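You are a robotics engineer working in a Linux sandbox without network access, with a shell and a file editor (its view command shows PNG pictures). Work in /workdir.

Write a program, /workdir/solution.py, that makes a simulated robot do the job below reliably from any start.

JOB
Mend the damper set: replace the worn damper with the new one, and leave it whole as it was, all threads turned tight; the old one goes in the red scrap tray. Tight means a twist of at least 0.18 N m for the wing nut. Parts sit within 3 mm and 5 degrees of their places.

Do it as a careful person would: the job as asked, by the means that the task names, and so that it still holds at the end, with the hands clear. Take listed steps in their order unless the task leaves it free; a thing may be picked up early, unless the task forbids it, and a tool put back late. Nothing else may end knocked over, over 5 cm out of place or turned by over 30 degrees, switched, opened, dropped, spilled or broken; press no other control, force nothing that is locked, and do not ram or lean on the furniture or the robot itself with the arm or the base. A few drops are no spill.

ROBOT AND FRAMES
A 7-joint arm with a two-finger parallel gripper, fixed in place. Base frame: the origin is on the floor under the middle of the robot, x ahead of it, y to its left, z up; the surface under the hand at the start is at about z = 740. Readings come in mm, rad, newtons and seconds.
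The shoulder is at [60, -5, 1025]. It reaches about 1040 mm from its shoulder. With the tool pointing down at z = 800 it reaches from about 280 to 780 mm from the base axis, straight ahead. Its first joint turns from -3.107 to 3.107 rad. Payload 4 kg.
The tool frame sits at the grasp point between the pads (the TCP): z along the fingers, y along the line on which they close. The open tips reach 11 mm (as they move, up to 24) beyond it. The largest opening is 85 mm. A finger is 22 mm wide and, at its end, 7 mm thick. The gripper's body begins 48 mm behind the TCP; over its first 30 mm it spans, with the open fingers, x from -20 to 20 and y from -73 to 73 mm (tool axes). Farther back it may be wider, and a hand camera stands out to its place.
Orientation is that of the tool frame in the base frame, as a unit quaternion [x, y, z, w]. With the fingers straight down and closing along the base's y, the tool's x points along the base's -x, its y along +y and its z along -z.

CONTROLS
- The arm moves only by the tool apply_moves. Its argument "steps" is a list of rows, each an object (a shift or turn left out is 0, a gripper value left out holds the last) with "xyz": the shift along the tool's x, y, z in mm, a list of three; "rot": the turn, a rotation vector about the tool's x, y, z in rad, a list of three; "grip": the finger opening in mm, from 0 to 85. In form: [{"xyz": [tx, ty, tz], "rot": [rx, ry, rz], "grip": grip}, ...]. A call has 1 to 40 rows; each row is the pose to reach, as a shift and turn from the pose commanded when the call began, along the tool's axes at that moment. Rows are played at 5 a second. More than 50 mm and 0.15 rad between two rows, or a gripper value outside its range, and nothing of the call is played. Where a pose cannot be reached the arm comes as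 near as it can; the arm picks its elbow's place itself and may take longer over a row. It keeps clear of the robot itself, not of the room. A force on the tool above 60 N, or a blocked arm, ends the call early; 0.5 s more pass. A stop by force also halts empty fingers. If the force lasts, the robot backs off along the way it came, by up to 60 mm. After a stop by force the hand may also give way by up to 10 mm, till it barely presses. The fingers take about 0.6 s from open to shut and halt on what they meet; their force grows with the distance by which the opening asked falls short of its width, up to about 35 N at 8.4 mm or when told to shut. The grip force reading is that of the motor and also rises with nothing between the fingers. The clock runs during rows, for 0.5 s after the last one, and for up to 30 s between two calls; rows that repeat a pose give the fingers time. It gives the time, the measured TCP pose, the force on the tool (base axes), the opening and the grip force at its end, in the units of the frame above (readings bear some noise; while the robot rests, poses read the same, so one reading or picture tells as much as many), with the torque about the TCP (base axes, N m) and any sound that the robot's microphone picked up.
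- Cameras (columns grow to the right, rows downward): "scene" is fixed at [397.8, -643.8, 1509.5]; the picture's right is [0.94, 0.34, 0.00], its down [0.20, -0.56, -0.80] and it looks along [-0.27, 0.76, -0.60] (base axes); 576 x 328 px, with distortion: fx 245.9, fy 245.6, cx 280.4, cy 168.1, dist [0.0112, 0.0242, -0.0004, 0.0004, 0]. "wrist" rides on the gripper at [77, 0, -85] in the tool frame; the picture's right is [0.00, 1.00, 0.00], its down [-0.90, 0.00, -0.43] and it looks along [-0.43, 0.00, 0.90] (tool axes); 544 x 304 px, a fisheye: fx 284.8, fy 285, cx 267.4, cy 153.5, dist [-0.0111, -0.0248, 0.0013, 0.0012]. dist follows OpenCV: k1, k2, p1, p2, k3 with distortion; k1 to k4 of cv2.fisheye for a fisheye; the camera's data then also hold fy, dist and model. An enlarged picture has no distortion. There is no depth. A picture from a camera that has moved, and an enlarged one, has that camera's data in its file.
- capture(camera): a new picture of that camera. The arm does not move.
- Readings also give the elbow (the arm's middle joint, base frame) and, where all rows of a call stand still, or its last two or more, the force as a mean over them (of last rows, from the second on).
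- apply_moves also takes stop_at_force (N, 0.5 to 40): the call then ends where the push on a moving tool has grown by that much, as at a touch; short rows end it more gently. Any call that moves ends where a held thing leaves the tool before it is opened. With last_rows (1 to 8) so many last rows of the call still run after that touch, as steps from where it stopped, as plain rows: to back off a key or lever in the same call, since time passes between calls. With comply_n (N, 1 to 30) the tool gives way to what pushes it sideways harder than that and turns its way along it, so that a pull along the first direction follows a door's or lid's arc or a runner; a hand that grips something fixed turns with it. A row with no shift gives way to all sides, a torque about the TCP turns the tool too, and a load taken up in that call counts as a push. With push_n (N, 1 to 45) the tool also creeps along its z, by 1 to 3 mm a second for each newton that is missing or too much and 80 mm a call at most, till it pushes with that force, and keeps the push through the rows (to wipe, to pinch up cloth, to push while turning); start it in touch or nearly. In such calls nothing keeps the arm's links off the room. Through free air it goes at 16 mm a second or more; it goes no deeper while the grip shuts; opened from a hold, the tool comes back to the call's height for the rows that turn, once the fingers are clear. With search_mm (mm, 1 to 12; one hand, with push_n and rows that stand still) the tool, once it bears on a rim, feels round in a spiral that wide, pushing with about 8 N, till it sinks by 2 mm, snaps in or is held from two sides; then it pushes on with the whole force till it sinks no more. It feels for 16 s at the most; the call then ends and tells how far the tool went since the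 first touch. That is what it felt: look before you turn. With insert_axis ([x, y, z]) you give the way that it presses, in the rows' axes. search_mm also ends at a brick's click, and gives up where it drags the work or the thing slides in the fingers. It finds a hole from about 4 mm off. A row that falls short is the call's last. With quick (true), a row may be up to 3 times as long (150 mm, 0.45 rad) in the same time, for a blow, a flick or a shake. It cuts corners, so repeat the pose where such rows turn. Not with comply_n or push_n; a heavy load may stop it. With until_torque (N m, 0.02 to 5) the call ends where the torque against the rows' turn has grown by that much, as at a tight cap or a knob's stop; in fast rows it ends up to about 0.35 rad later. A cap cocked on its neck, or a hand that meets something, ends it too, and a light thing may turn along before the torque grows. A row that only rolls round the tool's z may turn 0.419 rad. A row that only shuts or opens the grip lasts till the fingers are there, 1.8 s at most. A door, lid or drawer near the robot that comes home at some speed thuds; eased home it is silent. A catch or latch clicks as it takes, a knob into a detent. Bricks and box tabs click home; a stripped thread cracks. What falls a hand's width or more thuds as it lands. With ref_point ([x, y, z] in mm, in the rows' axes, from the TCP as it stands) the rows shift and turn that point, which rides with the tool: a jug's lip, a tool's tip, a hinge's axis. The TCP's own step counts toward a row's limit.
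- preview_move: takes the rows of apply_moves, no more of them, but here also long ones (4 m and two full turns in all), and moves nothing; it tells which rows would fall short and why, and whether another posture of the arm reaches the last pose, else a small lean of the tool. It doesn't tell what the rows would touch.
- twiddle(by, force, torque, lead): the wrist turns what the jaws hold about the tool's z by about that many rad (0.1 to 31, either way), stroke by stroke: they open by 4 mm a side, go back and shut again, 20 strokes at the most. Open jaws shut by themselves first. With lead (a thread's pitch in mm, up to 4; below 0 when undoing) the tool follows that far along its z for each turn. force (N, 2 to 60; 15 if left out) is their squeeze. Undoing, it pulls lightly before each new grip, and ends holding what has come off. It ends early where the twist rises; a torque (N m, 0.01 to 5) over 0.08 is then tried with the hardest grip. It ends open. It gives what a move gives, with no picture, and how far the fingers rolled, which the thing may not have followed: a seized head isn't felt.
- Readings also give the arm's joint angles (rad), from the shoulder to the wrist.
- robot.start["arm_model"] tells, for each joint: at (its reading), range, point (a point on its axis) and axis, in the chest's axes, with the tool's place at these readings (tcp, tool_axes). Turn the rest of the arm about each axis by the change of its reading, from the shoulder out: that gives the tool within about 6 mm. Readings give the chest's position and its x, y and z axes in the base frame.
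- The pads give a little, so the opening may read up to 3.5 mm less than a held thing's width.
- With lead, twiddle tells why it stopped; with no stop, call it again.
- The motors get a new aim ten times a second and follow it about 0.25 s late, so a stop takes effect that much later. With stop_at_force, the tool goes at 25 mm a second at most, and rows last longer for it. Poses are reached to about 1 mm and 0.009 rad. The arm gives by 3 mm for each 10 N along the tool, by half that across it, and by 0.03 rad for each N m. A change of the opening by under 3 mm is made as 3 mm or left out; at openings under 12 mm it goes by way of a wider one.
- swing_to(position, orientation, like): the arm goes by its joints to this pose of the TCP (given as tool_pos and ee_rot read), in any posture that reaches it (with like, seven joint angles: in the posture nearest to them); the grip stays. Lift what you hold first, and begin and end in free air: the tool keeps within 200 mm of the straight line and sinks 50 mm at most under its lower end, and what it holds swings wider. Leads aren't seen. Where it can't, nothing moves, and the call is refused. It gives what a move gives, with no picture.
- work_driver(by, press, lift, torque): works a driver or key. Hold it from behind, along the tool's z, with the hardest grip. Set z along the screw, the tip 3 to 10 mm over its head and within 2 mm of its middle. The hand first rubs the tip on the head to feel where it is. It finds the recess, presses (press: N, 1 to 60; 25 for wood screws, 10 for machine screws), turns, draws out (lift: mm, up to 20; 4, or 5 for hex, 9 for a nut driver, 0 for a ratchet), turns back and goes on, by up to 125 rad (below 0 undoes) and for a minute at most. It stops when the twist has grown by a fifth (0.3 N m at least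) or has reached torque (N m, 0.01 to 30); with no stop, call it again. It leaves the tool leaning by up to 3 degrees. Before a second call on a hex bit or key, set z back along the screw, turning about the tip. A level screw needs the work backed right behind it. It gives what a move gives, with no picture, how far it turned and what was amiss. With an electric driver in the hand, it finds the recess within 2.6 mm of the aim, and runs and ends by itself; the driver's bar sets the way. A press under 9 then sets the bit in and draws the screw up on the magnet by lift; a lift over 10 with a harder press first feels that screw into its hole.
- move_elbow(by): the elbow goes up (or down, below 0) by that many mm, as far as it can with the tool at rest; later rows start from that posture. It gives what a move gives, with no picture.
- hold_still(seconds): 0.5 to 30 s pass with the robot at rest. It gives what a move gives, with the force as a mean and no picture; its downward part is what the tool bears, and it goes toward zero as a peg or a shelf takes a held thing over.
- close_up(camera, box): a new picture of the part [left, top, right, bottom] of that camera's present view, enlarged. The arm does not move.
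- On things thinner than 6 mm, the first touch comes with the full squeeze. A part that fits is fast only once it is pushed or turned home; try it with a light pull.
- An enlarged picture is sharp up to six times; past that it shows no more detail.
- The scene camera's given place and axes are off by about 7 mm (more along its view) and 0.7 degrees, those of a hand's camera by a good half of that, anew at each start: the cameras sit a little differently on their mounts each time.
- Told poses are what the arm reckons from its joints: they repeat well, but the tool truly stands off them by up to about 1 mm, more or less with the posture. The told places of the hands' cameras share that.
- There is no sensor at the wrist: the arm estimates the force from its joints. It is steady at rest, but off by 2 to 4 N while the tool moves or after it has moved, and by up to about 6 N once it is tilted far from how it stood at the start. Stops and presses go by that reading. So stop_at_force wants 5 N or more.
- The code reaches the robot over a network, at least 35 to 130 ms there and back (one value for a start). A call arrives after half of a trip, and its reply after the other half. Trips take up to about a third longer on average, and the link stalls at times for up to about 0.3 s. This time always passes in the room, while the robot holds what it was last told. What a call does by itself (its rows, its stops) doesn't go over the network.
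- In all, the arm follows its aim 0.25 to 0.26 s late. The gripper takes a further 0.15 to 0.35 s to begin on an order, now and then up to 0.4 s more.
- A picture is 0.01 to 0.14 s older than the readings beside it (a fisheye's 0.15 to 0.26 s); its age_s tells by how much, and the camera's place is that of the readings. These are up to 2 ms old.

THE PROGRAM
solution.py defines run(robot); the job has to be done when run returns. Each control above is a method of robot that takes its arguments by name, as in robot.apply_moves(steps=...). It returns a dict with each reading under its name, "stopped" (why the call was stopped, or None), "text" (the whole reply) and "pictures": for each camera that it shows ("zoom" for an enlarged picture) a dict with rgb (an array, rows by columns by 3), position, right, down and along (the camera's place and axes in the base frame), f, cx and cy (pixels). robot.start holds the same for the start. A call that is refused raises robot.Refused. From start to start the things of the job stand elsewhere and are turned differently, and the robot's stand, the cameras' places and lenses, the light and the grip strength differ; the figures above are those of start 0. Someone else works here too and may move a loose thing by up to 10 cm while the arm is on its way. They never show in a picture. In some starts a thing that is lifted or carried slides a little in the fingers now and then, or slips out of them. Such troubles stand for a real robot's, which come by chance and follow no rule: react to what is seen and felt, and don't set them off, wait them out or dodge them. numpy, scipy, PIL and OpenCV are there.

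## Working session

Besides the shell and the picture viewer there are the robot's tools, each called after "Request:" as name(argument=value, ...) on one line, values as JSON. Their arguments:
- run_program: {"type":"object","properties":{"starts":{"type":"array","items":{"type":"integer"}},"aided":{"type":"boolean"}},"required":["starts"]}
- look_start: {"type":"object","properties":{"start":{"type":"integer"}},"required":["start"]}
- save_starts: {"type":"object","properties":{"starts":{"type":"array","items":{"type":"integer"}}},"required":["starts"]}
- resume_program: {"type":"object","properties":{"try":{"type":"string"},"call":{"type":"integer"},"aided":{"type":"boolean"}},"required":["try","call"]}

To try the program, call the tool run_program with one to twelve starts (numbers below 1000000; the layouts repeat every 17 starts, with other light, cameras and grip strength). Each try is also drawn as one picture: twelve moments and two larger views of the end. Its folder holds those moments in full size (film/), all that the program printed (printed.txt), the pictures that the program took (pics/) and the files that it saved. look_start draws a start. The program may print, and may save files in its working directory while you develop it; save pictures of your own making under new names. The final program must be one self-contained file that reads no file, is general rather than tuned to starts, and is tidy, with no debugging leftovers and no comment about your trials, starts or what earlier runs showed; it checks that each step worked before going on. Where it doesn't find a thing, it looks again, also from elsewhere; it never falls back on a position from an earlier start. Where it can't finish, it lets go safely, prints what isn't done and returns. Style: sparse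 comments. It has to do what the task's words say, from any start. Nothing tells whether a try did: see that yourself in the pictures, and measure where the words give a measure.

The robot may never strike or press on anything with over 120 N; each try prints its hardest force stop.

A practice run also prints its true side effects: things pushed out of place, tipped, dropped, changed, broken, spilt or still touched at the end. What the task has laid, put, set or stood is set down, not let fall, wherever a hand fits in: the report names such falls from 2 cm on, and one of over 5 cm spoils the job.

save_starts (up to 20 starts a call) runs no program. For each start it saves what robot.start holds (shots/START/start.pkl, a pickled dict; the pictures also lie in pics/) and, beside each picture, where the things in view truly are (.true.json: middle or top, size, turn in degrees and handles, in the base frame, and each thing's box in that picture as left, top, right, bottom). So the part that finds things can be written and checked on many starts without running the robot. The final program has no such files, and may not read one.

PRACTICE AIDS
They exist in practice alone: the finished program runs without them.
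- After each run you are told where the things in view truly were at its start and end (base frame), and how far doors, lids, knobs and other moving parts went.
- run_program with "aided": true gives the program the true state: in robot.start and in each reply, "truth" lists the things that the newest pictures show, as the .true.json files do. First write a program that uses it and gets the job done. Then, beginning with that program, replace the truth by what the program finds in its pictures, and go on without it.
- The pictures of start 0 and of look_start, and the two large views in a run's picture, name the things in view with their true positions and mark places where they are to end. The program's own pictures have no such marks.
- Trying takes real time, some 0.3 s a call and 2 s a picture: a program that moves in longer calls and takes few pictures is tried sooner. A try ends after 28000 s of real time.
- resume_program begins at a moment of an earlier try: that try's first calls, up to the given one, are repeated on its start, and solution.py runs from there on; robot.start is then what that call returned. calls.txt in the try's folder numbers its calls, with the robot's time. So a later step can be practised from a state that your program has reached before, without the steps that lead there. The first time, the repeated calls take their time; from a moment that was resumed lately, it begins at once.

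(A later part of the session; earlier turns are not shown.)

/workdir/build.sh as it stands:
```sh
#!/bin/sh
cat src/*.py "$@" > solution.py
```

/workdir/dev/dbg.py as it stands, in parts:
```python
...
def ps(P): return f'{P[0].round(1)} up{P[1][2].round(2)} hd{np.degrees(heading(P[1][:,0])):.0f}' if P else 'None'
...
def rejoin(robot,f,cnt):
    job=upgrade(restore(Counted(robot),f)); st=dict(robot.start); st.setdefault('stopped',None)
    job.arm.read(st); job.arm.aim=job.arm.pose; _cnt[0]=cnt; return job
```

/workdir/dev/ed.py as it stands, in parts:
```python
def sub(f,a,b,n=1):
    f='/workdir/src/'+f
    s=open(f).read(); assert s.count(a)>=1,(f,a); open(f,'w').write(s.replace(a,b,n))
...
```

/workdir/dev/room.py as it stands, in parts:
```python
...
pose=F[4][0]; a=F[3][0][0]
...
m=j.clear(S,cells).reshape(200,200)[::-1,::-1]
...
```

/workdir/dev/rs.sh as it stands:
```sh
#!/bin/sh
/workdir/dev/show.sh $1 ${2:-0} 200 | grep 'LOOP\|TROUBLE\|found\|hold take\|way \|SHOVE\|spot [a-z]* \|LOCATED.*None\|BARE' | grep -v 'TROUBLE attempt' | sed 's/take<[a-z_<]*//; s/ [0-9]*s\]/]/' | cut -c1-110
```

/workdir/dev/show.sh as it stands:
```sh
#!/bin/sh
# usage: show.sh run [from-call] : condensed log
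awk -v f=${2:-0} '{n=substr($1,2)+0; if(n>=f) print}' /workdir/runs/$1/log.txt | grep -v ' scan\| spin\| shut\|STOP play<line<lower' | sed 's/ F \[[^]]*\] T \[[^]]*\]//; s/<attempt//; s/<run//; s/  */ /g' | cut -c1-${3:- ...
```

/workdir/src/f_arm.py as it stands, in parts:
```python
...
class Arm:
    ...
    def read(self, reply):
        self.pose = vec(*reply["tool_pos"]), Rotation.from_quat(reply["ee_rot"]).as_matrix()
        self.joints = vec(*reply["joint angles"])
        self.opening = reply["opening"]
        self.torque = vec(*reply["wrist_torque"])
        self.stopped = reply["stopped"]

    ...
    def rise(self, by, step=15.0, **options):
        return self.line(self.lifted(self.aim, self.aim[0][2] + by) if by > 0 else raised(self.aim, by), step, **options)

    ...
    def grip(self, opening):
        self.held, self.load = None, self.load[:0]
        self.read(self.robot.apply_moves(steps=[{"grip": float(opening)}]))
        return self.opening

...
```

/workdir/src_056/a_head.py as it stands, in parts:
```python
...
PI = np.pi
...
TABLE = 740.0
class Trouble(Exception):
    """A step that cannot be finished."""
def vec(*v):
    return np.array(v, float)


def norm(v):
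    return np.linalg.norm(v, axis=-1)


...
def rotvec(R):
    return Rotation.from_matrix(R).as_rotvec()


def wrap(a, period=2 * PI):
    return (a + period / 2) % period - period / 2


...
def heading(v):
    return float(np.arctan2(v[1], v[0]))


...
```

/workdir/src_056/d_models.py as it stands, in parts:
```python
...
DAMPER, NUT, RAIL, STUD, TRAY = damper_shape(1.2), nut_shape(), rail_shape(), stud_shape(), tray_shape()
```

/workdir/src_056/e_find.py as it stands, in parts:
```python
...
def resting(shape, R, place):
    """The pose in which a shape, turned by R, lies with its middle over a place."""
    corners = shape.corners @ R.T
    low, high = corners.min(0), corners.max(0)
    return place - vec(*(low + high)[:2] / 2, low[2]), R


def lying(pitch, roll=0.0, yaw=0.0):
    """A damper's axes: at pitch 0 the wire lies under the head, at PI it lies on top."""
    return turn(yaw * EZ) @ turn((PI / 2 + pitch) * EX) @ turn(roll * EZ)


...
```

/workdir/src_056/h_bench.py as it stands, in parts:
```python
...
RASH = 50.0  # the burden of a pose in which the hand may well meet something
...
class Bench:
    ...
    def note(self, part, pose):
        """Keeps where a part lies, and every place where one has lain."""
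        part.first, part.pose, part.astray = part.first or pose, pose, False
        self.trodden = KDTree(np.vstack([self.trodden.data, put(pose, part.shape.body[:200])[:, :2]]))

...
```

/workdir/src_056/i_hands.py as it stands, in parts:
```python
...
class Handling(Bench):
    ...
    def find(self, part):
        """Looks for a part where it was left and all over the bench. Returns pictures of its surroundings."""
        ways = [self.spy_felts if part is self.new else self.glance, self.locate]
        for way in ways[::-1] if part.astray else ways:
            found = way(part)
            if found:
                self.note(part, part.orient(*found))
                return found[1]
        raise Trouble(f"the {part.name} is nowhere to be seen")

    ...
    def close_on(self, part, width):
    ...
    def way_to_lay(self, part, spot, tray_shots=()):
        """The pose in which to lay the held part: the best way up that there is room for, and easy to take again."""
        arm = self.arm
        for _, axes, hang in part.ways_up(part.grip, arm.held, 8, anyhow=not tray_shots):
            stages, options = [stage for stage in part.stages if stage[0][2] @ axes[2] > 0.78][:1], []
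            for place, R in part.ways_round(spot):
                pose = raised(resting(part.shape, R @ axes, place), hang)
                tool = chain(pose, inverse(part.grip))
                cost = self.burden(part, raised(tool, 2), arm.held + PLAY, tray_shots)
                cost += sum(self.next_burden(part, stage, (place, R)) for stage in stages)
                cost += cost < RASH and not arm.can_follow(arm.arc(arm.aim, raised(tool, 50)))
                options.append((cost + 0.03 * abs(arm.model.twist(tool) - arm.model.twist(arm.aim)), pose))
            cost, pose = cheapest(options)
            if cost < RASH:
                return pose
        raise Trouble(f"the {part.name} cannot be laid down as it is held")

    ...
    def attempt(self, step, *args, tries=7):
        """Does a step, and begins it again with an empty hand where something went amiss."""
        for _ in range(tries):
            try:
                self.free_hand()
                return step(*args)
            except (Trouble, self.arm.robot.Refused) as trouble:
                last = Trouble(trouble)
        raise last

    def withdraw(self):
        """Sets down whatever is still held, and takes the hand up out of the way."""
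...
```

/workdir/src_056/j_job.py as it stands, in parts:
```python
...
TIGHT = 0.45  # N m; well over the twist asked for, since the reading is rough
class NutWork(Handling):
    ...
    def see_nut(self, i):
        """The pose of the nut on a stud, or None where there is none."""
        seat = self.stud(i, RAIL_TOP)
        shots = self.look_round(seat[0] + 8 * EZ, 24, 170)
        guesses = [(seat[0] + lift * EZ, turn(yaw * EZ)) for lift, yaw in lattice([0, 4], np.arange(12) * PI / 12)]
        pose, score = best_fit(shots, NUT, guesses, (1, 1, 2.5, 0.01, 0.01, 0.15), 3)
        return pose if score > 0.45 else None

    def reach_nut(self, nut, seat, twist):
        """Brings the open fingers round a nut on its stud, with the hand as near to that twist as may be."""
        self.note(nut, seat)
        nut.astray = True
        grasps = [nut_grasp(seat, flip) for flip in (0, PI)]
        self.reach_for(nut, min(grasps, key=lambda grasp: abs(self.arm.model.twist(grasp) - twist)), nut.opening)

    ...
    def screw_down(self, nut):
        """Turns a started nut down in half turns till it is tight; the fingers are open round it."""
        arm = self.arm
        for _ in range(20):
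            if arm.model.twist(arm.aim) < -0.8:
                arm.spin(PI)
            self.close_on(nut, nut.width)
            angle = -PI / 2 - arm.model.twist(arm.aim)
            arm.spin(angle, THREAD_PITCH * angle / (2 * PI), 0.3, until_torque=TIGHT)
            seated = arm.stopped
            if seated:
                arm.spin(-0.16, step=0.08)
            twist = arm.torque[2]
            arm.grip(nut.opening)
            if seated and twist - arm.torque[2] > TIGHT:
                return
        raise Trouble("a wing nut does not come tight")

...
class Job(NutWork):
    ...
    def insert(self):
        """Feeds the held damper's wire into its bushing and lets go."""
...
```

```bash
cd /workdir && cat dev/ed.py; python3 - <<'E'
import sys; sys.path.insert(0,'dev')
from ed import sub
sub('src/i_hands.py','''            stages, options = [stage for stage in part.stages if stage[0][2] @ axes[2] > 0.78][:1], []
''','''            stages, options = [stage for stage in part.stages if stage[0][2] @ axes[2] > 0.78][:1], []
            as_before = not stages and not tray_shots and axes[2] @ part.pose[1][2] > 0.95
''')
sub('src/i_hands.py','''                cost += cost < RASH and not arm.can_follow''','''                cost += as_before * (PI - norm(rotvec(pose[1] @ part.pose[1].T)))  # half a turn offers its other side
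                cost += cost < RASH and not arm.can_follow''')
sub('src/i_hands.py','''                last = Trouble(trouble)
''','''                last = Trouble(trouble)
                print(f"Setback: {trouble}.")
''')
sub('src/j_job.py','''            if seated and twist - arm.torque[2] > TIGHT:
                return
''','''            if seated and twist - arm.torque[2] > TIGHT:
                return print(f"A wing nut is tight, at {twist - arm.torque[2]:.2f} N m.")
''')
E
sed -n 88,104p runs/057_start100/calls.txt
cat > dev/e14.py <<'E'


def run(robot):
    job=rejoin(robot,'/workdir/runs/058_start100/state_prepare_50.pickle',97); arm=job.arm
    job.note(job.new,resting(DAMPER,lying(0.71,0,0.4),vec(635,62,TABLE))); job.new.pose=(vec(500,250,900),job.new.pose[1]); job.new.astray=True
    LIMIT[0]=900
    job.attempt(job.ready_damper)
    job.withdraw()
E
./build.sh dev/dbg.py dev/e14.py
```

```text
def sub(f,a,b,n=1):
    f='/workdir/src/'+f
    s=open(f).read(); assert s.count(a)>=1,(f,a); open(f,'w').write(s.replace(a,b,n))
def between(f,a,b,new):
    f='/workdir/src/'+f
    s=open(f).read(); i=s.index(a); k=s.index(b,i) if b else len(s); open(f,'w').write(s[:i]+new+s[k:])
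88 141.6 s hold_still
89 142.8 s apply_moves
90 143.9 s hold_still
91 144.0 s close_up
92 146.0 s apply_moves
93 149.9 s apply_moves
94 151.1 s apply_moves
95 151.9 s apply_moves
96 153.8 s apply_moves
97 159.0 s apply_moves
98 160.5 s move_elbow
99 161.6 s hold_still
100 161.8 s capture
101 165.2 s apply_moves
102 166.3 s hold_still
103 166.4 s capture
104 169.8 s apply_movesTraceback (most recent call last):
  File "<stdin>", line 3, in <module>
  File "/workdir/dev/ed.py", line 3, in sub
    s=open(f).read(); assert s.count(a)>=1,(f,a); open(f,'w').write(s.replace(a,b,n))
      ~~~~^^^
FileNotFoundError: [Errno 2] No such file or directory: '/workdir/src/src/i_hands.py'
```

```bash
cd /workdir && python3 - <<'E'
import sys; sys.path.insert(0,'dev')
from ed import sub
sub('i_hands.py','''            stages, options = [stage for stage in part.stages if stage[0][2] @ axes[2] > 0.78][:1], []
''','''            stages, options = [stage for stage in part.stages if stage[0][2] @ axes[2] > 0.78][:1], []
            as_before = not stages and not tray_shots and axes[2] @ part.pose[1][2] > 0.95
''')
sub('i_hands.py','''                cost += cost < RASH and not arm.can_follow''','''                cost += as_before * (PI - norm(rotvec(pose[1] @ part.pose[1].T)))  # half a turn offers its other side
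                cost += cost < RASH and not arm.can_follow''')
sub('i_hands.py','''                last = Trouble(trouble)
''','''                last = Trouble(trouble)
                print(f"Setback: {trouble}.")
''')
sub('j_job.py','''            if seated and twist - arm.torque[2] > TIGHT:
                return
''','''            if seated and twist - arm.torque[2] > TIGHT:
                print(f"A wing nut is tight, at {twist - arm.torque[2]:.2f} N m.")
                return
''')
E
sed -i 's/,97); arm/,95); arm/' dev/e14.py
./build.sh dev/dbg.py dev/e14.py; diff -r src src_056
```

```text
diff -r src/f_arm.py src_056/f_arm.py
69c69
<         self.torque = vec(*reply["wrist_torque"])
---
>         self.force, self.torque = vec(*reply["ft_force"]), vec(*reply["wrist_torque"])
diff -r src/i_hands.py src_056/i_hands.py
175d174
<             as_before = not stages and not tray_shots and axes[2] @ part.pose[1][2] > 0.95
181d179
<                 cost += as_before * (PI - norm(rotvec(pose[1] @ part.pose[1].T)))  # half a turn offers its other side
258d255
<                 print(f"Setback: {trouble}.")
diff -r src/j_job.py src_056/j_job.py
112d111
<                 print(f"A wing nut is tight, at {twist - arm.torque[2]:.2f} N m.")
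```

Request:
resume_program(try="057_start100", call=95, aided=true)

```text
start 100: the program ran to its end; ended at 789 s after 366 calls; force stops 0; side effects: none; picture: runs/059_start100/film.png
truly, at the start (base frame, mm): damper middle [630.0, 382.0, 802.0], turned -90.0 degrees; damper middle [630.0, 353.0, 802.0], turned -90.0 degrees; damper middle [630.0, 324.0, 802.0], turned -90.0 degrees; new damper middle [635.0, 62.0, 764.0], turned -65.0 degrees; damper middle [630.0, 266.0, 802.0], turned -90.0 degrees; damper middle [630.0, 237.0, 802.0], turned -90.0 degrees; damper rail middle [630.0, 310.0, 848.0], turned -90.0 degrees; wing nut middle [630.0, 418.0, 865.0], turned -90.0 degrees; wing nut middle [630.0, 202.0, 865.0], turned -90.0 degrees; worn damper middle [630.0, 295.0, 802.0], turned -90.0 degrees; red scrap tray top [609.0, 570.0, 744.0], turned 69.0 degrees; damper stand middle [537.0, 112.0, 766.0], turned -58.0 degrees; scrap tray middle [609.0, 570.0, 752.0], turned -111.0 degrees
truly, at the end (base frame, mm): damper middle [630.0, 382.0, 802.0], turned -90.0 degrees; damper middle [630.0, 353.0, 802.0], turned -90.0 degrees; damper middle [630.0, 324.0, 802.0], turned -90.0 degrees; new damper middle [403.0, 319.0, 751.0], turned -49.0 degrees; damper middle [630.0, 266.0, 802.0], turned -90.0 degrees; damper middle [630.0, 237.0, 802.0], turned -90.0 degrees; damper rail middle [630.0, 310.0, 848.0], turned -90.0 degrees; wing nut middle [630.0, 418.0, 865.0], turned -90.0 degrees; wing nut middle [630.0, 202.0, 865.0], turned -90.0 degrees; worn damper middle [630.0, 295.0, 802.0], turned -90.0 degrees; red scrap tray top [609.0, 570.0, 744.0], turned 69.0 degrees; damper stand middle [537.0, 112.0, 766.0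], turned -58.0 degrees; scrap tray middle [609.0, 570.0, 752.0], turned -111.0 degrees
```

```bash
cd /workdir && dev/rs.sh 059_start100; grep -n 'TRUE\|let go' runs/059_start100/log.txt | cut -c1-160
```

```text
[142] found new damper [394.1 340.8 768.6] up[-1. 0.01 0. ] hd-167
[146] spot new damper [388. 339. 740.] [-240. 30. 0.] 0.0
[157] hold  new damper 28.7 tool z [-0.01 0. -1. ]
[160] way new damper [397.2 319.1 767. ] up[-1. -0. -0.01] hd110 tool z [ 0. -0. -1.]
[328] found new damper [396.5 319.6 768.6] up[-1. -0. -0.] hd-174
[339] hold  new damper 28.7 tool z [-0.47 -0.1 -0.88]
[342] way new damper [373.9 335.4 754.6] up[0. 1. 0.] hd-56 tool z [ 0.49 -0.73 -0.48]
[372] found new damper [374.1 334.8 756.8] up[-0.02 1. 0.02] hd-56
[382] hold  new damper 53.9 tool z [-0.29 -0.18 -0.94]
[385] way new damper [389.7 323.9 752.6] up[ 0. 0.76 -0.65] hd23 tool z [-0.14 0.34 -0.93]
[415] found new damper [389.5 323.9 753.7] up[-0. 0.74 -0.67] hd23
[427] hold  new damper 53.9 tool z [ 0.32 -0.77 -0.56]
[430] way new damper [386.1 345. 751.5] up[ 0. -0.8 -0.6] hd34 tool z [-0.39 0.57 -0.72]
[460] found new damper [389.9 338.3 747.9] up[-0. -1. 0.] hd33
9:[142 222s]   TRUE  new damper [412.0, 324.0, 767.0] 32.0 90
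20:[171 278s] let go new damper [396.8 319.2 768.8] up[-1.   -0.   -0.01] hd118
64:[328 561s]   TRUE  new damper [388.0, 341.0, 767.0] -169.0 90
74:[354 620s] let go new damper [374.3 335.8 756.3] up[0.   1.   0.01] hd-56
80:[372 650s]   TRUE  new damper [394.0, 348.0, 750.0] 178.0 89
90:[396 684s] let go new damper [390.  324.4 754.4] up[ 0.    0.76 -0.65] hd23
96:[415 718s]   TRUE  new damper [383.0, 343.0, 764.0] 113.0 132
106:[442 758s] let go new damper [386.4 344.9 753.3] up[ 0.  -0.8 -0.6] hd34
112:[460 788s]   TRUE  new damper [403.0, 319.0, 751.0] -49.0 90
```

```bash
cd /workdir && python3 - <<'E'
import sys; sys.path.insert(0,'dev')
from ed import sub
sub('i_hands.py','''        ways = [self.spy_felts if part is self.new else self.glance, self.locate]
''','''        ways = [self.spy_felts if part is self.new else self.glance, self.locate]
        if part is self.new and part.pose and abs(part.pose[1][2, 0]) > 0.9:  # on its end it shows little felt
            ways.insert(0, self.glance)
''')
E
./build.sh dev/dbg.py
```

```text
(no output)
```

Request:
run_program(starts=[112,113,114,115,116,117,118,119,120,121,122,123], aided=true)

```text
start 112: the program ran to its end; ended at 1496 s after 906 calls; force stops 0; side effects: none; picture: runs/060_start112/film.png
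truly, at the start (base frame, mm): damper middle [680.0, 232.0, 802.0], turned -90.0 degrees; damper middle [680.0, 203.0, 802.0], turned -90.0 degrees; damper middle [680.0, 174.0, 802.0], turned -90.0 degrees; new damper middle [681.0, -52.0, 751.0], turned 73.0 degrees; damper middle [680.0, 116.0, 802.0], turned -90.0 degrees; damper middle [680.0, 87.0, 802.0], turned -90.0 degrees; damper rail middle [680.0, 160.0, 848.0], turned -90.0 degrees; wing nut middle [680.0, 52.0, 865.0], turned -90.0 degrees; worn damper middle [680.0, 145.0, 802.0], turned -90.0 degrees; red scrap tray top [695.0, 423.0, 744.0], turned 109.0 degrees
truly, at the end (base frame, mm): damper middle [680.0, 232.0, 802.0], turned -90.0 degrees; damper middle [680.0, 203.0, 802.0], turned -90.0 degrees; damper middle [680.0, 174.0, 802.0], turned -90.0 degrees; new damper middle [680.0, 145.0, 802.0], turned -90.0 degrees; damper middle [680.0, 116.0, 802.0], turned -90.0 degrees; damper middle [680.0, 87.0, 802.0], turned -90.0 degrees; damper rail middle [680.0, 160.0, 848.0], turned -90.0 degrees; wing nut middle [680.0, 268.0, 865.0], turned -115.0 degrees; wing nut middle [680.0, 52.0, 865.0], turned 16.0 degrees; worn damper middle [695.0, 417.0, 755.0], turned -25.0 degrees; red scrap tray top [696.0, 422.0, 744.0], turned 109.0 degrees; scrap tray middle [696.0, 422.0, 752.0], turned -71.0 degrees; leaflet middle [929.0, 119.0, 873.0], turned -96.0 degrees; damper stand middle [610.0, -49.0, 766.0], turned -117.0 degrees
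Setback: the rail is not where it was.
A wing nut is tight, at 0.63 N m.
A wing nut is tight, at 0.54 N m.
The damper set is mended.

start 113: the program ran to its end; ended at 1468 s after 892 calls; force stops 0; side effects: none; picture: runs/060_start113/film.png
truly, at the start (base frame, mm): damper middle [630.0, 332.0, 802.0], turned -90.0 degrees; damper middle [630.0, 303.0, 802.0], turned -90.0 degrees; damper middle [630.0, 274.0, 802.0], turned -90.0 degrees; new damper middle [521.0, 57.0, 751.0], turned -20.0 degrees; damper middle [630.0, 216.0, 802.0], turned -90.0 degrees; damper middle [630.0, 187.0, 802.0], turned -90.0 degrees; damper rail middle [630.0, 260.0, 848.0], turned -90.0 degrees; wing nut middle [630.0, 368.0, 865.0], turned -90.0 degrees; wing nut middle [630.0, 152.0, 865.0], turned -90.0 degrees; worn damper middle [630.0, 245.0, 802.0], turned -90.0 degrees; red scrap tray top [578.0, 517.0, 744.0], turned 77.0 degrees
truly, at the end (base frame, mm): damper middle [630.0, 332.0, 802.0], turned -90.0 degrees; damper middle [630.0, 303.0, 802.0], turned -90.0 degrees; damper middle [630.0, 274.0, 802.0], turned -90.0 degrees; new damper middle [630.0, 245.0, 802.0], turned -90.0 degrees; damper middle [630.0, 216.0, 802.0], turned -90.0 degrees; damper middle [630.0, 187.0, 802.0], turned -90.0 degrees; damper rail middle [630.0, 260.0, 848.0], turned -90.0 degrees; wing nut middle [630.0, 368.0, 865.0], turned 54.0 degrees; wing nut middle [630.0, 152.0, 865.0], turned 58.0 degrees; worn damper middle [581.0, 513.0, 755.0], turned -25.0 degrees; red scrap tray top [579.0, 517.0, 744.0], turned 77.0 degrees; scrap tray middle [579.0, 517.0, 752.0], turned -103.0 degrees; leaflet middle [915.0, 275.0, 873.0], turned -94.0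 degrees; damper stand middle [625.0, 72.0, 766.0], turned -85.0 degrees
A wing nut is tight, at 0.50 N m.
Setback: the wing nut is not where it was.
A wing nut is tight, at 0.89 N m.
The damper set is mended.

start 114: the program ran to its end; ended at 1306 s after 852 calls; force stops 0; side effects: none; picture: runs/060_start114/film.png
truly, at the start (base frame, mm): damper middle [644.0, -247.0, 802.0], turned -135.0 degrees; damper middle [624.0, -267.0, 802.0], turned -135.0 degrees; damper middle [603.0, -288.0, 802.0], turned -135.0 degrees; new damper middle [415.0, -394.0, 751.0], turned 15.0 degrees; damper middle [562.0, -329.0, 802.0], turned -135.0 degrees; damper middle [542.0, -349.0, 802.0], turned -135.0 degrees; damper rail middle [594.0, -297.0, 848.0], turned -135.0 degrees; wing nut middle [670.0, -221.0, 865.0], turned -135.0 degrees; wing nut middle [518.0, -373.0, 865.0], turned -135.0 degrees; worn damper middle [583.0, -308.0, 802.0], turned -135.0 degrees; red scrap tray top [789.0, -82.0, 744.0], turned 22.0 degrees
truly, at the end (base frame, mm): damper middle [644.0, -247.0, 802.0], turned -135.0 degrees; damper middle [624.0, -267.0, 802.0], turned -135.0 degrees; damper middle [603.0, -288.0, 802.0], turned -135.0 degrees; new damper middle [583.0, -308.0, 802.0], turned -135.0 degrees; damper middle [562.0, -329.0, 802.0], turned -135.0 degrees; damper middle [542.0, -349.0, 802.0], turned -135.0 degrees; damper rail middle [594.0, -297.0, 848.0], turned -135.0 degrees; wing nut middle [670.0, -221.0, 865.0], turned 160.0 degrees; wing nut middle [518.0, -373.0, 865.0], turned 0.0 degrees; worn damper middle [794.0, -84.0, 755.0], turned -72.0 degrees; red scrap tray top [789.0, -83.0, 744.0], turned 22.0 degrees;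 scrap tray middle [789.0, -83.0, 752.0], turned -158.0 degrees; leaflet middle [911.0, -429.0, 873.0], turned -127.0 degrees; damper stand middle [453.0, -461.0, 766.0], turned -113.0 degrees
A wing nut is tight, at 0.51 N m.
A wing nut is tight, at 1.30 N m.
The damper set is mended.

start 115: the program ran to its end; ended at 1294 s after 819 calls; force stops 0; side effects: none; picture: runs/060_start115/film.png
truly, at the start (base frame, mm): damper middle [680.0, 232.0, 802.0], turned -90.0 degrees; damper middle [680.0, 203.0, 802.0], turned -90.0 degrees; damper middle [680.0, 174.0, 802.0], turned -90.0 degrees; new damper middle [578.0, 1.0, 751.0], turned 150.0 degrees; damper middle [680.0, 116.0, 802.0], turned -90.0 degrees; damper middle [680.0, 87.0, 802.0], turned -90.0 degrees; damper rail middle [680.0, 160.0, 848.0], turned -90.0 degrees; wing nut middle [680.0, 268.0, 865.0], turned -90.0 degrees; wing nut middle [680.0, 52.0, 865.0], turned -90.0 degrees; worn damper middle [680.0, 145.0, 802.0], turned -90.0 degrees; red scrap tray top [550.0, 392.0, 744.0], turned 108.0 degrees
truly, at the end (base frame, mm): damper middle [680.0, 232.0, 802.0], turned -90.0 degrees; damper middle [680.0, 203.0, 802.0], turned -90.0 degrees; damper middle [680.0, 174.0, 802.0], turned -90.0 degrees; new damper middle [680.0, 145.0, 802.0], turned -90.0 degrees; damper middle [680.0, 116.0, 802.0], turned -90.0 degrees; damper middle [680.0, 87.0, 802.0], turned -90.0 degrees; damper rail middle [680.0, 160.0, 848.0], turned -90.0 degrees; wing nut middle [680.0, 268.0, 865.0], turned -110.0 degrees; wing nut middle [680.0, 52.0, 865.0], turned 24.0 degrees; worn damper middle [556.0, 391.0, 755.0], turned -57.0 degrees; red scrap tray top [551.0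, 391.0, 744.0], turned 108.0 degrees; scrap tray middle [551.0, 391.0, 752.0], turned -72.0 degrees; leaflet middle [986.0, 264.0, 873.0], turned -95.0 degrees; damper stand middle [768.0, -73.0, 766.0], turned -122.0 degrees
A wing nut is tight, at 0.85 N m.
A wing nut is tight, at 0.62 N m.
The damper set is mended.

start 116: the program ran to its end; ended at 1296 s after 839 calls; force stops 0; side effects: none; picture: runs/060_start116/film.png
truly, at the start (base frame, mm): damper middle [644.0, -247.0, 802.0], turned -135.0 degrees; damper middle [624.0, -267.0, 802.0], turned -135.0 degrees; damper middle [603.0, -288.0, 802.0], turned -135.0 degrees; new damper middle [435.0, -417.0, 751.0], turned -125.0 degrees; damper middle [562.0, -329.0, 802.0], turned -135.0 degrees; damper middle [542.0, -349.0, 802.0], turned -135.0 degrees; damper rail middle [594.0, -297.0, 848.0], turned -135.0 degrees; wing nut middle [670.0, -221.0, 865.0], turned -135.0 degrees; wing nut middle [518.0, -373.0, 865.0], turned -135.0 degrees; worn damper middle [583.0, -308.0, 802.0], turned -135.0 degrees; red scrap tray top [697.0, -44.0, 744.0], turned 61.0 degrees; damper stand middle [380.0, -429.0, 766.0], turned -123.0 degrees
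truly, at the end (base frame, mm): damper middle [644.0, -247.0, 802.0], turned -135.0 degrees; damper middle [624.0, -267.0, 802.0], turned -135.0 degrees; damper middle [603.0, -288.0, 802.0], turned -135.0 degrees; new damper middle [583.0, -308.0, 802.0], turned -135.0 degrees; damper middle [562.0, -329.0, 802.0], turned -135.0 degrees; damper middle [542.0, -349.0, 802.0], turned -135.0 degrees; damper rail middle [594.0, -297.0, 848.0], turned -135.0 degrees; wing nut middle [670.0, -221.0, 865.0], turned 164.0 degrees; wing nut middle [518.0, -373.0, 865.0], turned 4.0 degrees; worn damper middle [693.0, -41.0, 755.0], turned -107.0 degrees; red scrap tray top [697.0, -44.0, 744.0], turned 61.0 degrees; scrap tray middle [697.0, -44.0, 752.0], turned -119.0 degrees; leaflet middle [760.0, -565.0, 873.0], turned -132.0 degrees; damper stand middle [380.0, -429.0, 766.0], turned -123.0 degrees
A wing nut is tight, at 0.47 N m.
A wing nut is tight, at 1.17 N m.
The damper set is mended.

start 117: the program ran to its end; ended at 1305 s after 825 calls; force stops 0; side effects: none; picture: runs/060_start117/film.png
truly, at the start (base frame, mm): damper middle [630.0, 382.0, 802.0], turned -90.0 degrees; damper middle [630.0, 353.0, 802.0], turned -90.0 degrees; damper middle [630.0, 324.0, 802.0], turned -90.0 degrees; new damper middle [635.0, 62.0, 764.0], turned -65.0 degrees; damper middle [630.0, 266.0, 802.0], turned -90.0 degrees; damper middle [630.0, 237.0, 802.0], turned -90.0 degrees; damper rail middle [630.0, 310.0, 848.0], turned -90.0 degrees; wing nut middle [630.0, 418.0, 865.0], turned -90.0 degrees; wing nut middle [630.0, 202.0, 865.0], turned -90.0 degrees; worn damper middle [630.0, 295.0, 802.0], turned -90.0 degrees; red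 scrap tray top [609.0, 570.0, 744.0], turned 69.0 degrees
truly, at the end (base frame, mm): damper middle [630.0, 382.0, 802.0], turned -90.0 degrees; damper middle [630.0, 353.0, 802.0], turned -90.0 degrees; damper middle [630.0, 324.0, 802.0], turned -90.0 degrees; new damper middle [630.0, 295.0, 802.0], turned -90.0 degrees; damper middle [630.0, 266.0, 802.0], turned -90.0 degrees; damper middle [630.0, 237.0, 802.0], turned -90.0 degrees; damper rail middle [630.0, 310.0, 848.0], turned -90.0 degrees; wing nut middle [630.0, 418.0, 865.0], turned -117.0 degrees; wing nut middle [630.0, 202.0, 865.0], turned 49.0 degrees; worn damper middle [614.0, 577.0, 755.0], turned 26.0 degrees; red scrap tray top [609.0, 570.0, 744.0], turned 69.0 degrees; scrap tray middle [609.0, 570.0, 752.0], turned -111.0 degrees; leaflet middle [929.0, 405.0, 873.0], turned -85.0 degrees; damper stand middle [537.0, 112.0, 766.0], turned -58.0 degrees
A wing nut is tight, at 0.47 N m.
A wing nut is tight, at 0.84 N m.
The damper set is mended.

start 118: the program ran to its end; ended at 1700 s after 1053 calls; force stops 0; side effects: none; picture: runs/060_start118/film.png
truly, at the start (base frame, mm): damper middle [580.0, 382.0, 802.0], turned -90.0 degrees; damper middle [580.0, 353.0, 802.0], turned -90.0 degrees; damper middle [580.0, 324.0, 802.0], turned -90.0 degrees; new damper middle [465.0, 163.0, 750.0], turned -116.0 degrees; damper middle [580.0, 266.0, 802.0], turned -90.0 degrees; damper middle [580.0, 237.0, 802.0], turned -90.0 degrees; damper rail middle [580.0, 310.0, 848.0], turned -90.0 degrees; wing nut middle [580.0, 418.0, 865.0], turned -90.0 degrees; wing nut middle [580.0, 202.0, 865.0], turned -90.0 degrees; worn damper middle [580.0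, 295.0, 802.0], turned -90.0 degrees; red scrap tray top [550.0, 545.0, 744.0], turned 101.0 degrees
truly, at the end (base frame, mm): damper middle [580.0, 382.0, 802.0], turned -90.0 degrees; damper middle [580.0, 353.0, 802.0], turned -90.0 degrees; damper middle [580.0, 324.0, 802.0], turned -90.0 degrees; new damper middle [580.0, 295.0, 802.0], turned -90.0 degrees; damper middle [580.0, 266.0, 802.0], turned -90.0 degrees; damper middle [580.0, 237.0, 802.0], turned -90.0 degrees; damper rail middle [580.0, 310.0, 848.0], turned -90.0 degrees; wing nut middle [580.0, 418.0, 865.0], turned -124.0 degrees; wing nut middle [580.0, 202.0, 865.0], turned 58.0 degrees; worn damper middle [550.0, 539.0, 755.0], turned -22.0 degrees; red scrap tray top [552.0, 544.0, 744.0], turned 101.0 degrees; scrap tray middle [552.0, 544.0, 752.0], turned -79.0 degrees; leaflet middle [826.0, 305.0, 873.0], turned -86.0 degrees; damper stand middle [578.0, 70.0, 766.0], turned -78.0 degrees
Setback: a part slipped out of the fingers.
Setback: the rail is not where it was.
Setback: a part slipped out of the fingers.
A wing nut is tight, at 0.58 N m.
A wing nut is tight, at 0.80 N m.
The damper set is mended.

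start 119: the program ran to its end; ended at 1338 s after 828 calls; force stops 0; side effects: none; picture: runs/060_start119/film.png
truly, at the start (base frame, mm): damper middle [580.0, 282.0, 802.0], turned -90.0 degrees; damper middle [580.0, 253.0, 802.0], turned -90.0 degrees; damper middle [580.0, 224.0, 802.0], turned -90.0 degrees; new damper middle [650.0, 60.0, 750.0], turned 94.0 degrees; damper middle [580.0, 166.0, 802.0], turned -90.0 degrees; damper middle [580.0, 137.0, 802.0], turned -90.0 degrees; damper rail middle [580.0, 210.0, 848.0], turned -90.0 degrees; wing nut middle [580.0, 318.0, 865.0], turned -90.0 degrees; wing nut middle [580.0, 102.0, 865.0], turned -90.0 degrees; worn damper middle [580.0, 195.0, 802.0], turned -90.0 degrees; red scrap tray top [577.0, 477.0, 744.0], turned 97.0 degrees
truly, at the end (base frame, mm): damper middle [580.0, 282.0, 802.0], turned -90.0 degrees; damper middle [580.0, 253.0, 802.0], turned -90.0 degrees; damper middle [580.0, 224.0, 802.0], turned -90.0 degrees; new damper middle [580.0, 195.0, 802.0], turned -90.0 degrees; damper middle [580.0, 166.0, 802.0], turned -90.0 degrees; damper middle [580.0, 137.0, 802.0], turned -90.0 degrees; damper rail middle [580.0, 210.0, 848.0], turned -90.0 degrees; wing nut middle [580.0, 318.0, 865.0], turned -118.0 degrees; wing nut middle [580.0, 102.0, 865.0], turned 23.0 degrees; worn damper middle [578.0, 474.0, 755.0], turned -16.0 degrees; red scrap tray top [577.0, 477.0, 744.0], turned 97.0 degrees; scrap tray middle [577.0, 477.0, 752.0], turned -83.0 degrees; leaflet middle [909.0, 173.0, 873.0], turned -88.0 degrees; damper stand middle [624.0, -24.0, 766.0], turned -103.0 degrees
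A wing nut is tight, at 0.87 N m.
A wing nut is tight, at 0.75 N m.
The damper set is mended.

start 120: the program ran to its end; ended at 1325 s after 844 calls; force stops 0; side effects: none; picture: runs/060_start120/film.png
truly, at the start (base frame, mm): damper middle [331.0, -580.0, 802.0], turned 180.0 degrees; damper middle [302.0, -580.0, 802.0], turned 180.0 degrees; damper middle [273.0, -580.0, 802.0], turned 180.0 degrees; new damper middle [81.0, -598.0, 751.0], turned -81.0 degrees; damper middle [215.0, -580.0, 802.0], turned 180.0 degrees; damper middle [186.0, -580.0, 802.0], turned 180.0 degrees; damper rail middle [260.0, -580.0, 848.0], turned -180.0 degrees; wing nut middle [368.0, -580.0, 865.0], turned -180.0 degrees; wing nut middle [152.0, -580.0, 865.0], turned -180.0 degrees; worn damper middle [244.0, -580.0, 802.0], turned 180.0 degrees; red scrap tray top [500.0, -514.0, 744.0], turned 23.0 degrees; scrap tray middle [500.0, -514.0, 752.0], turned -157.0 degrees
truly, at the end (base frame, mm): damper middle [331.0, -580.0, 802.0], turned 180.0 degrees; damper middle [302.0, -580.0, 802.0], turned 180.0 degrees; damper middle [273.0, -580.0, 802.0], turned 180.0 degrees; new damper middle [245.0, -580.0, 802.0], turned -180.0 degrees; damper middle [215.0, -580.0, 802.0], turned 180.0 degrees; damper middle [186.0, -580.0, 802.0], turned 180.0 degrees; damper rail middle [260.0, -580.0, 848.0], turned -180.0 degrees; wing nut middle [368.0, -580.0, 865.0], turned 166.0 degrees; wing nut middle [152.0, -580.0, 865.0], turned -60.0 degrees; worn damper middle [494.0, -517.0, 755.0], turned -133.0 degrees; red scrap tray top [499.0, -515.0, 744.0], turned 23.0 degrees; scrap tray middle [499.0, -515.0, 752.0], turned -157.0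 degrees; leaflet middle [207.0, -870.0, 873.0], turned 170.0 degrees; damper stand middle [66.0, -513.0, 766.0], turned 161.0 degrees
A wing nut is tight, at 0.72 N m.
A wing nut is tight, at 0.46 N m.
The damper set is mended.

start 121: the program ran to its end; ended at 1298 s after 825 calls; force stops 0; side effects: none; picture: runs/060_start121/film.png
truly, at the start (base frame, mm): damper middle [680.0, 232.0, 802.0], turned -90.0 degrees; damper middle [680.0, 203.0, 802.0], turned -90.0 degrees; damper middle [680.0, 174.0, 802.0], turned -90.0 degrees; new damper middle [700.0, -39.0, 751.0], turned -100.0 degrees; damper middle [680.0, 116.0, 802.0], turned -90.0 degrees; damper middle [680.0, 87.0, 802.0], turned -90.0 degrees; damper rail middle [680.0, 160.0, 848.0], turned -90.0 degrees; wing nut middle [680.0, 268.0, 865.0], turned -90.0 degrees; wing nut middle [680.0, 52.0, 865.0], turned -90.0 degrees; worn damper middle [680.0, 145.0, 802.0], turned -90.0 degrees; red scrap tray top [621.0, 398.0, 744.0], turned 83.0 degrees
truly, at the end (base frame, mm): damper middle [680.0, 232.0, 802.0], turned -90.0 degrees; damper middle [680.0, 203.0, 802.0], turned -90.0 degrees; damper middle [680.0, 174.0, 802.0], turned -90.0 degrees; new damper middle [680.0, 145.0, 802.0], turned -90.0 degrees; damper middle [680.0, 116.0, 802.0], turned -90.0 degrees; damper middle [680.0, 87.0, 802.0], turned -90.0 degrees; damper rail middle [680.0, 160.0, 848.0], turned -90.0 degrees; wing nut middle [680.0, 268.0, 865.0], turned -115.0 degrees; wing nut middle [680.0, 52.0, 865.0], turned 48.0 degrees; worn damper middle [623.0, 396.0, 755.0], turned -20.0 degrees; red scrap tray top [621.0, 398.0, 744.0], turned 83.0 degrees; scrap tray middle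 [621.0, 398.0, 752.0], turned -97.0 degrees; leaflet middle [967.0, 211.0, 873.0], turned -90.0 degrees; damper stand middle [745.0, -69.0, 766.0], turned -86.0 degrees
A wing nut is tight, at 0.57 N m.
A wing nut is tight, at 0.60 N m.
The damper set is mended.

start 122: the program ran to its end; ended at 1522 s after 964 calls; force stops 0; side effects: none; picture: runs/060_start122/film.png
truly, at the start (base frame, mm): damper middle [680.0, 232.0, 802.0], turned -90.0 degrees; damper middle [680.0, 203.0, 802.0], turned -90.0 degrees; damper middle [680.0, 174.0, 802.0], turned -90.0 degrees; new damper middle [565.0, -73.0, 751.0], turned -44.0 degrees; damper middle [680.0, 116.0, 802.0], turned -90.0 degrees; damper middle [680.0, 87.0, 802.0], turned -90.0 degrees; damper rail middle [680.0, 160.0, 848.0], turned -90.0 degrees; wing nut middle [680.0, 268.0, 865.0], turned -90.0 degrees; wing nut middle [680.0, 52.0, 865.0], turned -90.0 degrees; worn damper middle [680.0, 145.0, 802.0], turned -90.0 degrees; red scrap tray top [662.0, 395.0, 744.0], turned 85.0 degrees
truly, at the end (base frame, mm): damper middle [680.0, 232.0, 802.0], turned -90.0 degrees; damper middle [680.0, 203.0, 802.0], turned -90.0 degrees; damper middle [680.0, 174.0, 802.0], turned -90.0 degrees; new damper middle [680.0, 145.0, 802.0], turned -90.0 degrees; damper middle [680.0, 116.0, 802.0], turned -90.0 degrees; damper middle [680.0, 87.0, 802.0], turned -90.0 degrees; damper rail middle [680.0, 160.0, 848.0], turned -90.0 degrees; wing nut middle [680.0, 268.0, 865.0], turned -137.0 degrees; wing nut middle [680.0, 52.0, 865.0], turned 50.0 degrees; worn damper middle [667.0, 389.0, 755.0], turned -38.0 degrees; red scrap tray top [662.0, 395.0, 744.0], turned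 85.0 degrees; scrap tray middle [662.0, 395.0, 752.0], turned -95.0 degrees; leaflet middle [928.0, 232.0, 873.0], turned -97.0 degrees; damper stand middle [702.0, -45.0, 766.0], turned -116.0 degrees
Setback: a part slipped out of the fingers.
Setback: a part slipped out of the fingers.
A wing nut is tight, at 0.50 N m.
A wing nut is tight, at 0.85 N m.
The damper set is mended.

start 123: the program ran to its end; ended at 1496 s after 923 calls; force stops 0; side effects: none; picture: runs/060_start123/film.png
truly, at the start (base frame, mm): damper middle [181.0, -630.0, 802.0], turned 180.0 degrees; damper middle [152.0, -630.0, 802.0], turned 180.0 degrees; damper middle [123.0, -630.0, 802.0], turned 180.0 degrees; new damper middle [-68.0, -717.0, 750.0], turned -49.0 degrees; damper middle [65.0, -630.0, 802.0], turned 180.0 degrees; damper middle [36.0, -630.0, 802.0], turned 180.0 degrees; damper rail middle [110.0, -630.0, 848.0], turned -180.0 degrees; wing nut middle [218.0, -630.0, 865.0], turned -180.0 degrees; wing nut middle [2.0, -630.0, 865.0], turned -180.0 degrees; worn damper middle [94.0, -630.0, 802.0], turned 180.0 degrees; red scrap tray top [358.0, -651.0, 744.0], turned -26.0 degrees; damper stand middle [-132.0, -542.0, 766.0], turned 157.0 degrees
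truly, at the end (base frame, mm): damper middle [181.0, -630.0, 802.0], turned 180.0 degrees; damper middle [152.0, -630.0, 802.0], turned 180.0 degrees; damper middle [123.0, -630.0, 802.0], turned 180.0 degrees; new damper middle [94.0, -630.0, 802.0], turned -180.0 degrees; damper middle [65.0, -630.0, 802.0], turned 180.0 degrees; damper middle [36.0, -630.0, 802.0], turned 180.0 degrees; damper rail middle [110.0, -631.0, 848.0], turned -180.0 degrees; wing nut middle [218.0, -630.0, 865.0], turned -31.0 degrees; wing nut middle [2.0, -630.0, 865.0], turned -62.0 degrees; worn damper middle [352.0, -652.0, 755.0], turned -117.0 degrees; red scrap tray top [358.0, -651.0, 744.0], turned -26.0 degrees; scrap tray middle [358.0, -651.0, 752.0], turned 154.0 degrees; leaflet middle [51.0, -924.0, 873.0], turned -173.0 degrees; damper stand middle [-132.0, -542.0, 766.0], turned 157.0 degrees
A wing nut is tight, at 0.73 N m.
Setback: a part slipped out of the fingers.
A wing nut is tight, at 0.51 N m.
The damper set is mended.
```

```bash
cd /workdir; ls runs/060_start114/*.pickle | tail -4; tail -3 runs/060_start114/calls.txt; grep -h -B3 -A2 'spin -0.16' runs/060_start114/log.txt runs/060_start116/log.txt | sed 's/ p \[[^]]*\]//; s/ q \[.*\]//' | cut -c1-220; grep -h SOUND runs/060_*/log.txt | cut -c1-200 | head
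cat > dev/e15.py <<'E'


import glob
def run(robot):
    f=glob.glob('/workdir/runs/060_start114/state_nut_on1*')[0]
    job=rejoin(robot,f,int(f.split('_')[-1].split('.')[0])); arm=job.arm
    for i in (0,1):
        nut=job.nuts[i]; seat=job.see_nut(i); print('nut',i,ps(seat))
        job.reach_nut(nut,seat,0.5); t0=arm.torque[2]; job.close_on(nut,nut.width); h0=heading(arm.pose[1][:,0]); print('open',t0,'shut',arm.torque[2])
        for k in range(7 if i==0 else 45):
            r=arm.robot.apply_moves(steps=[{'rot':[0,0,0.03]}]); arm.read(r); arm.aim=arm.pose
            print(f'{wrap(h0-heading(arm.pose[1][:,0])):.3f}:{arm.torque[2]-t0:.2f}:{arm.opening}',r.get('sound') or '',r['stopped'] or '',end=' ')
            if 'crack' in r['text']: print(r['text'][-200:]); break
        arm.grip(nut.opening); print('opened',arm.torque[2]-t0); arm.rise(20); print('after',ps(job.see_nut(i)))
    job.withdraw()
E
./build.sh dev/dbg.py dev/e15.py
```

```text
runs/060_start114/state_rail_back_618.pickle
runs/060_start114/state_rail_off_458.pickle
runs/060_start114/state_ready_damper_184.pickle
runs/060_start114/state_worn_out_512.pickle
850 1303.6 s hold_still
851 1303.6 s close_up
852 1305.5 s apply_moves
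[713 1087s] shut err [-0.26 -0.29 -1.5 ] [-0.36 -0.3   0.26] F [-2.4  0.6  1.3] T [ 0.27 -0.28  0.12] g 12.9 
[715 1090s] STOP spin<screw_down<nut_on stopped in row 5: the torque grew by the amount asked; the commanded pose is now the measured one
[715 1090s] spin -3.14 -1.18 err [ 0.14 -0.19 -1.51] [ 0.19 -0.26  0.  ] F [-2.   0.6  1.1] T [-0.26 -0.49 -0.14] g 13.3 stopped in row 5: the torque grew by the amount asked; the commanded pose is now the measured one
[716 1091s] spin -0.16 -0.16 err [-0.26  0.21 -1.21] [ 0.17 -0.28  1.7 ] F [-0.9 -2.3 -0.2] T [ 0.15 -0.06  0.6 ] g 13.7 
[717 1092s]   opened 0.09
[727 1106s]   fit best:see_nut<nut_on<attempt NUT [82, 83] 0.91 [ 517.3 -373.5  856. ] up[-0.   -0.01  1.  ] hd1
--
[821 1264s] shut err [ 0.04  0.43 -1.  ] [ 0.29 -0.22  0.18] F [0.5 0.1 0.5] T [-0.15 -0.12  0.02] g 13.3 
[823 1268s] STOP spin<screw_down<nut_on stopped in row 6: the torque grew by the amount asked; the commanded pose is now the measured one
[823 1268s] spin -3.14 -1.23 err [-0.56 -0.17 -1.  ] [ 0.46 -0.12  0.  ] F [ 1.  -0.6 -1.4] T [-0.09  0.18 -0.15] g 13.7 stopped in row 6: the torque grew by the amount asked; the commanded pose is now the measured one
[824 1269s] spin -0.16 -0.16 err [-0.26 -0.17 -1.  ] [ 0.32 -0.26  1.02] F [-0.7 -2.3 -0.6] T [ 0.09 -0.06  0.27] g 12.9 
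[825 1270s]   opened 0.01
[826 1272s] shut err [-0.36 -0.17 -0.9 ] [ 0.21 -0.25  0.57] F [-1.  -2.5 -0.3] T [ 0.25 -0.16  0.23] g 13.3 
[828 1274s] STOP spin<screw_down<nut_on stopped in row 2: the torque grew by the amount asked; the commanded pose is now the measured one
[828 1274s] spin -1.75 -0.09 err [-0.66 -0.07 -0.99] [ 0.23 -0.03 -0.  ] F [-1.3 -0.9  0.8] T [-0.05 -0.06 -0.16] g 13.7 stopped in row 2: the torque grew by the amount asked; the commanded pose is now the measured one
[829 1275s] spin -0.16 -0.16 err [-0.66 -0.17 -0.99] [ 0.42 -0.21  0.21] F [-0.7 -1.4  0.5] T [ 0.11 -0.28 -0.04] g 13.3 
[830 1276s]   opened -0.06
[831 1277s] shut err [-0.66 -0.17 -0.99] [ 0.42 -0.21  0.21] F [-1.1 -1.2  0.5] T [ 0.07 -0.31 -0.07] g 13.3 
[833 1279s] STOP spin<screw_down<nut_on stopped in row 2: the torque grew by the amount asked; the commanded pose is now the measured one
[833 1279s] spin -1.50 -0.09 err [-0.66 -0.17 -0.97] [ 0.41 -0.23 -0.  ] F [-0.9 -2.2  1.4] T [ 0.04 -0.17 -0.14] g 13.3 stopped in row 2: the torque grew by the amount asked; the commanded pose is now the measured one
[834 1280s] spin -0.16 -0.16 err [-0.66 -0.17 -0.97] [ 0.46 -0.41  1.52] F [-1.9  0.5  0.5] T [-0.25 -0.09  0.38] g 13.3 
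[835 1281s]   opened -0.07
[836 1283s] shut err [-0.66 -0.17 -0.97] [ 0.39 -0.26  1.15] F [-1.5  1.3  1.8] T [-0.26  0.03  0.3 ] g 13.3 
[838 1285s] STOP spin<screw_down<nut_on stopped in row 2: the torque grew by the amount asked; the commanded pose is now the measured one
[838 1285s] spin -1.24 -0.03 err [-0.76  0.03 -0.97] [ 0.24 -0.33  0.  ] F [-0.7  1.1  1.1] T [-0.24 -0.07 -0.1 ] g 12.9 stopped in row 2: the torque grew by the amount asked; the commanded pose is now the measured one
[839 1286s] spin -0.16 -0.16 err [-0.46 -0.07 -0.97] [ 0.01 -0.26  2.23] F [-1.  -2.  -0.3] T [ 0.05 -0.17  1.3 ] g 14.8 
[840 1287s]   opened 0.0
[851 1304s]   fit best:see_nut<nut_on<attempt NUT [88, 89] 0.89 [ 670.2 -220.8  856.2] up[-0.  0.  1.] hd161
--
[702 1078s] shut err [-0.57 -0.32  0.6 ] [-0.46 -0.09  0.12] F [-2.8  2.7  1. ] T [-0.12 -0.05  0.01] g 12.8 
[704 1080s] STOP spin<screw_down<nut_on stopped in row 5: the torque grew by the amount asked; the commanded pose is now the measured one
[704 1080s] spin -3.14 -1.10 err [-0.27 -0.12  0.87] [-0.04 -0.34  0.  ] F [ 1.1  2.2 -0.9] T [-0.4   0.01  0.01] g 13.1 stopped in row 5: the torque grew by the amount asked; the commanded pose is now the measured one
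[705 1081s] spin -0.16 -0.16 err [-0.27 -0.12  0.87] [ 0.05 -0.36  1.08] F [2.2 0.6 0.4] T [-0.3   0.24  0.71] g 13.1 
[706 1083s]   opened 0.24
[716 1098s]   fit best:see_nut<nut_on<attempt NUT [84, 85] 0.92 [ 517.7 -373.4  855.7] up[-0.01 -0.    1.  ] hd5
--
[808 1255s] shut err [-0.29 -0.71 -1.9 ] [0.   0.   0.18] F [ 3.4 -0.2  1.2] T [0.03 0.08 0.13] g 12.8 
[810 1257s] STOP spin<screw_down<nut_on stopped in row 6: the torque grew by the amount asked; the commanded pose is now the measured one
[810 1257s] spin -3.14 -1.21 err [-0.79 -0.21 -1.81] [ 0.23 -0.11  0.  ] F [-0.6  0.1  1.3] T [ 0.02  0.01 -0.1 ] g 13.6 stopped in row 6: the torque grew by the amount asked; the commanded pose is now the measured one
[811 1259s] spin -0.16 -0.16 err [-0.49 -0.21 -1.81] [ 0.33 -0.25  0.57] F [-0.7  1.3  0.3] T [-0.12 -0.3   0.17] g 12.8 
[812 1260s]   opened -0.03
[813 1262s] shut err [-0.59 -0.21 -1.81] [ 0.33 -0.14  0.34] F [-1.3  1.6  1.1] T [-0.08 -0.07  0.04] g 13.1 
[815 1263s] STOP spin<screw_down<nut_on stopped in row 2: the torque grew by the amount asked; the commanded pose is now the measured one
[815 1263s] spin -1.77 -0.07 err [-1.09  0.09 -1.8 ] [ 0.46 -0.05 -0.  ] F [-0.2  1.9 -0.1] T [-0.11 -0.11 -0.12] g 13.6 stopped in row 2: the torque grew by the amount asked; the commanded pose is now the measured one
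[816 1265s] spin -0.16 -0.16 err [-0.89 -0.01 -1.8 ] [ 0.56 -0.11  0.37] F [1.4 0.  1. ] T [0.15 0.07 0.15] g 12.8 
[817 1266s]   opened 0.05
[818 1268s] shut err [-0.89  0.09 -1.8 ] [ 0.56 -0.11  0.35] F [0.9 0.  1.3] T [0.1  0.09 0.03] g 12.8 
[820 1270s] STOP spin<screw_down<nut_on stopped in row 2: the torque grew by the amount asked; the commanded pose is now the measured one
[820 1270s] spin -1.55 -0.08 err [-0.89  0.09 -1.78] [ 0.7  -0.04 -0.  ] F [-0.1  1.7  0. ] T [-0.18  0.06  0.  ] g 13.6 stopped in row 2: the torque grew by the amount asked; the commanded pose is now the measured one
[821 1271s] spin -0.16 -0.16 err [-0.79  0.09 -1.78] [ 0.62 -0.31  0.99] F [-1.6  2.4  0.7] T [-0.26 -0.14  0.36] g 13.1 
[822 1272s]   opened 0.06
[823 1274s] shut err [-0.79  0.09 -1.78] [ 0.62 -0.32  0.74] F [-1.   0.6 -0.6] T [ 0.03 -0.34  0.26] g 13.1 
[825 1276s] STOP spin<screw_down<nut_on stopped in row 2: the torque grew by the amount asked; the commanded pose is now the measured one
[825 1276s] spin -1.31 -0.05 err [ 0.11 -0.31 -1.38] [ 0.61 -0.33 -0.  ] F [1.  0.3 1.7] T [-0.15 -0.04  0.27] g 12.8 stopped in row 2: the torque grew by the amount asked; the commanded pose is now the measured one
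[826 1277s] spin -0.16 -0.16 err [ 0.11 -0.11 -1.48] [ 0.33 -0.39  1.95] F [-1.1  0.4  1.1] T [-0.17 -0.02  1.18] g 15.7 
[827 1278s]   opened 0.01
[838 1294s]   fit best:see_nut<nut_on<attempt NUT [90, 91] 0.9 [ 670.4 -220.6  856.3] up[0.   0.01 1.  ] hd165
```

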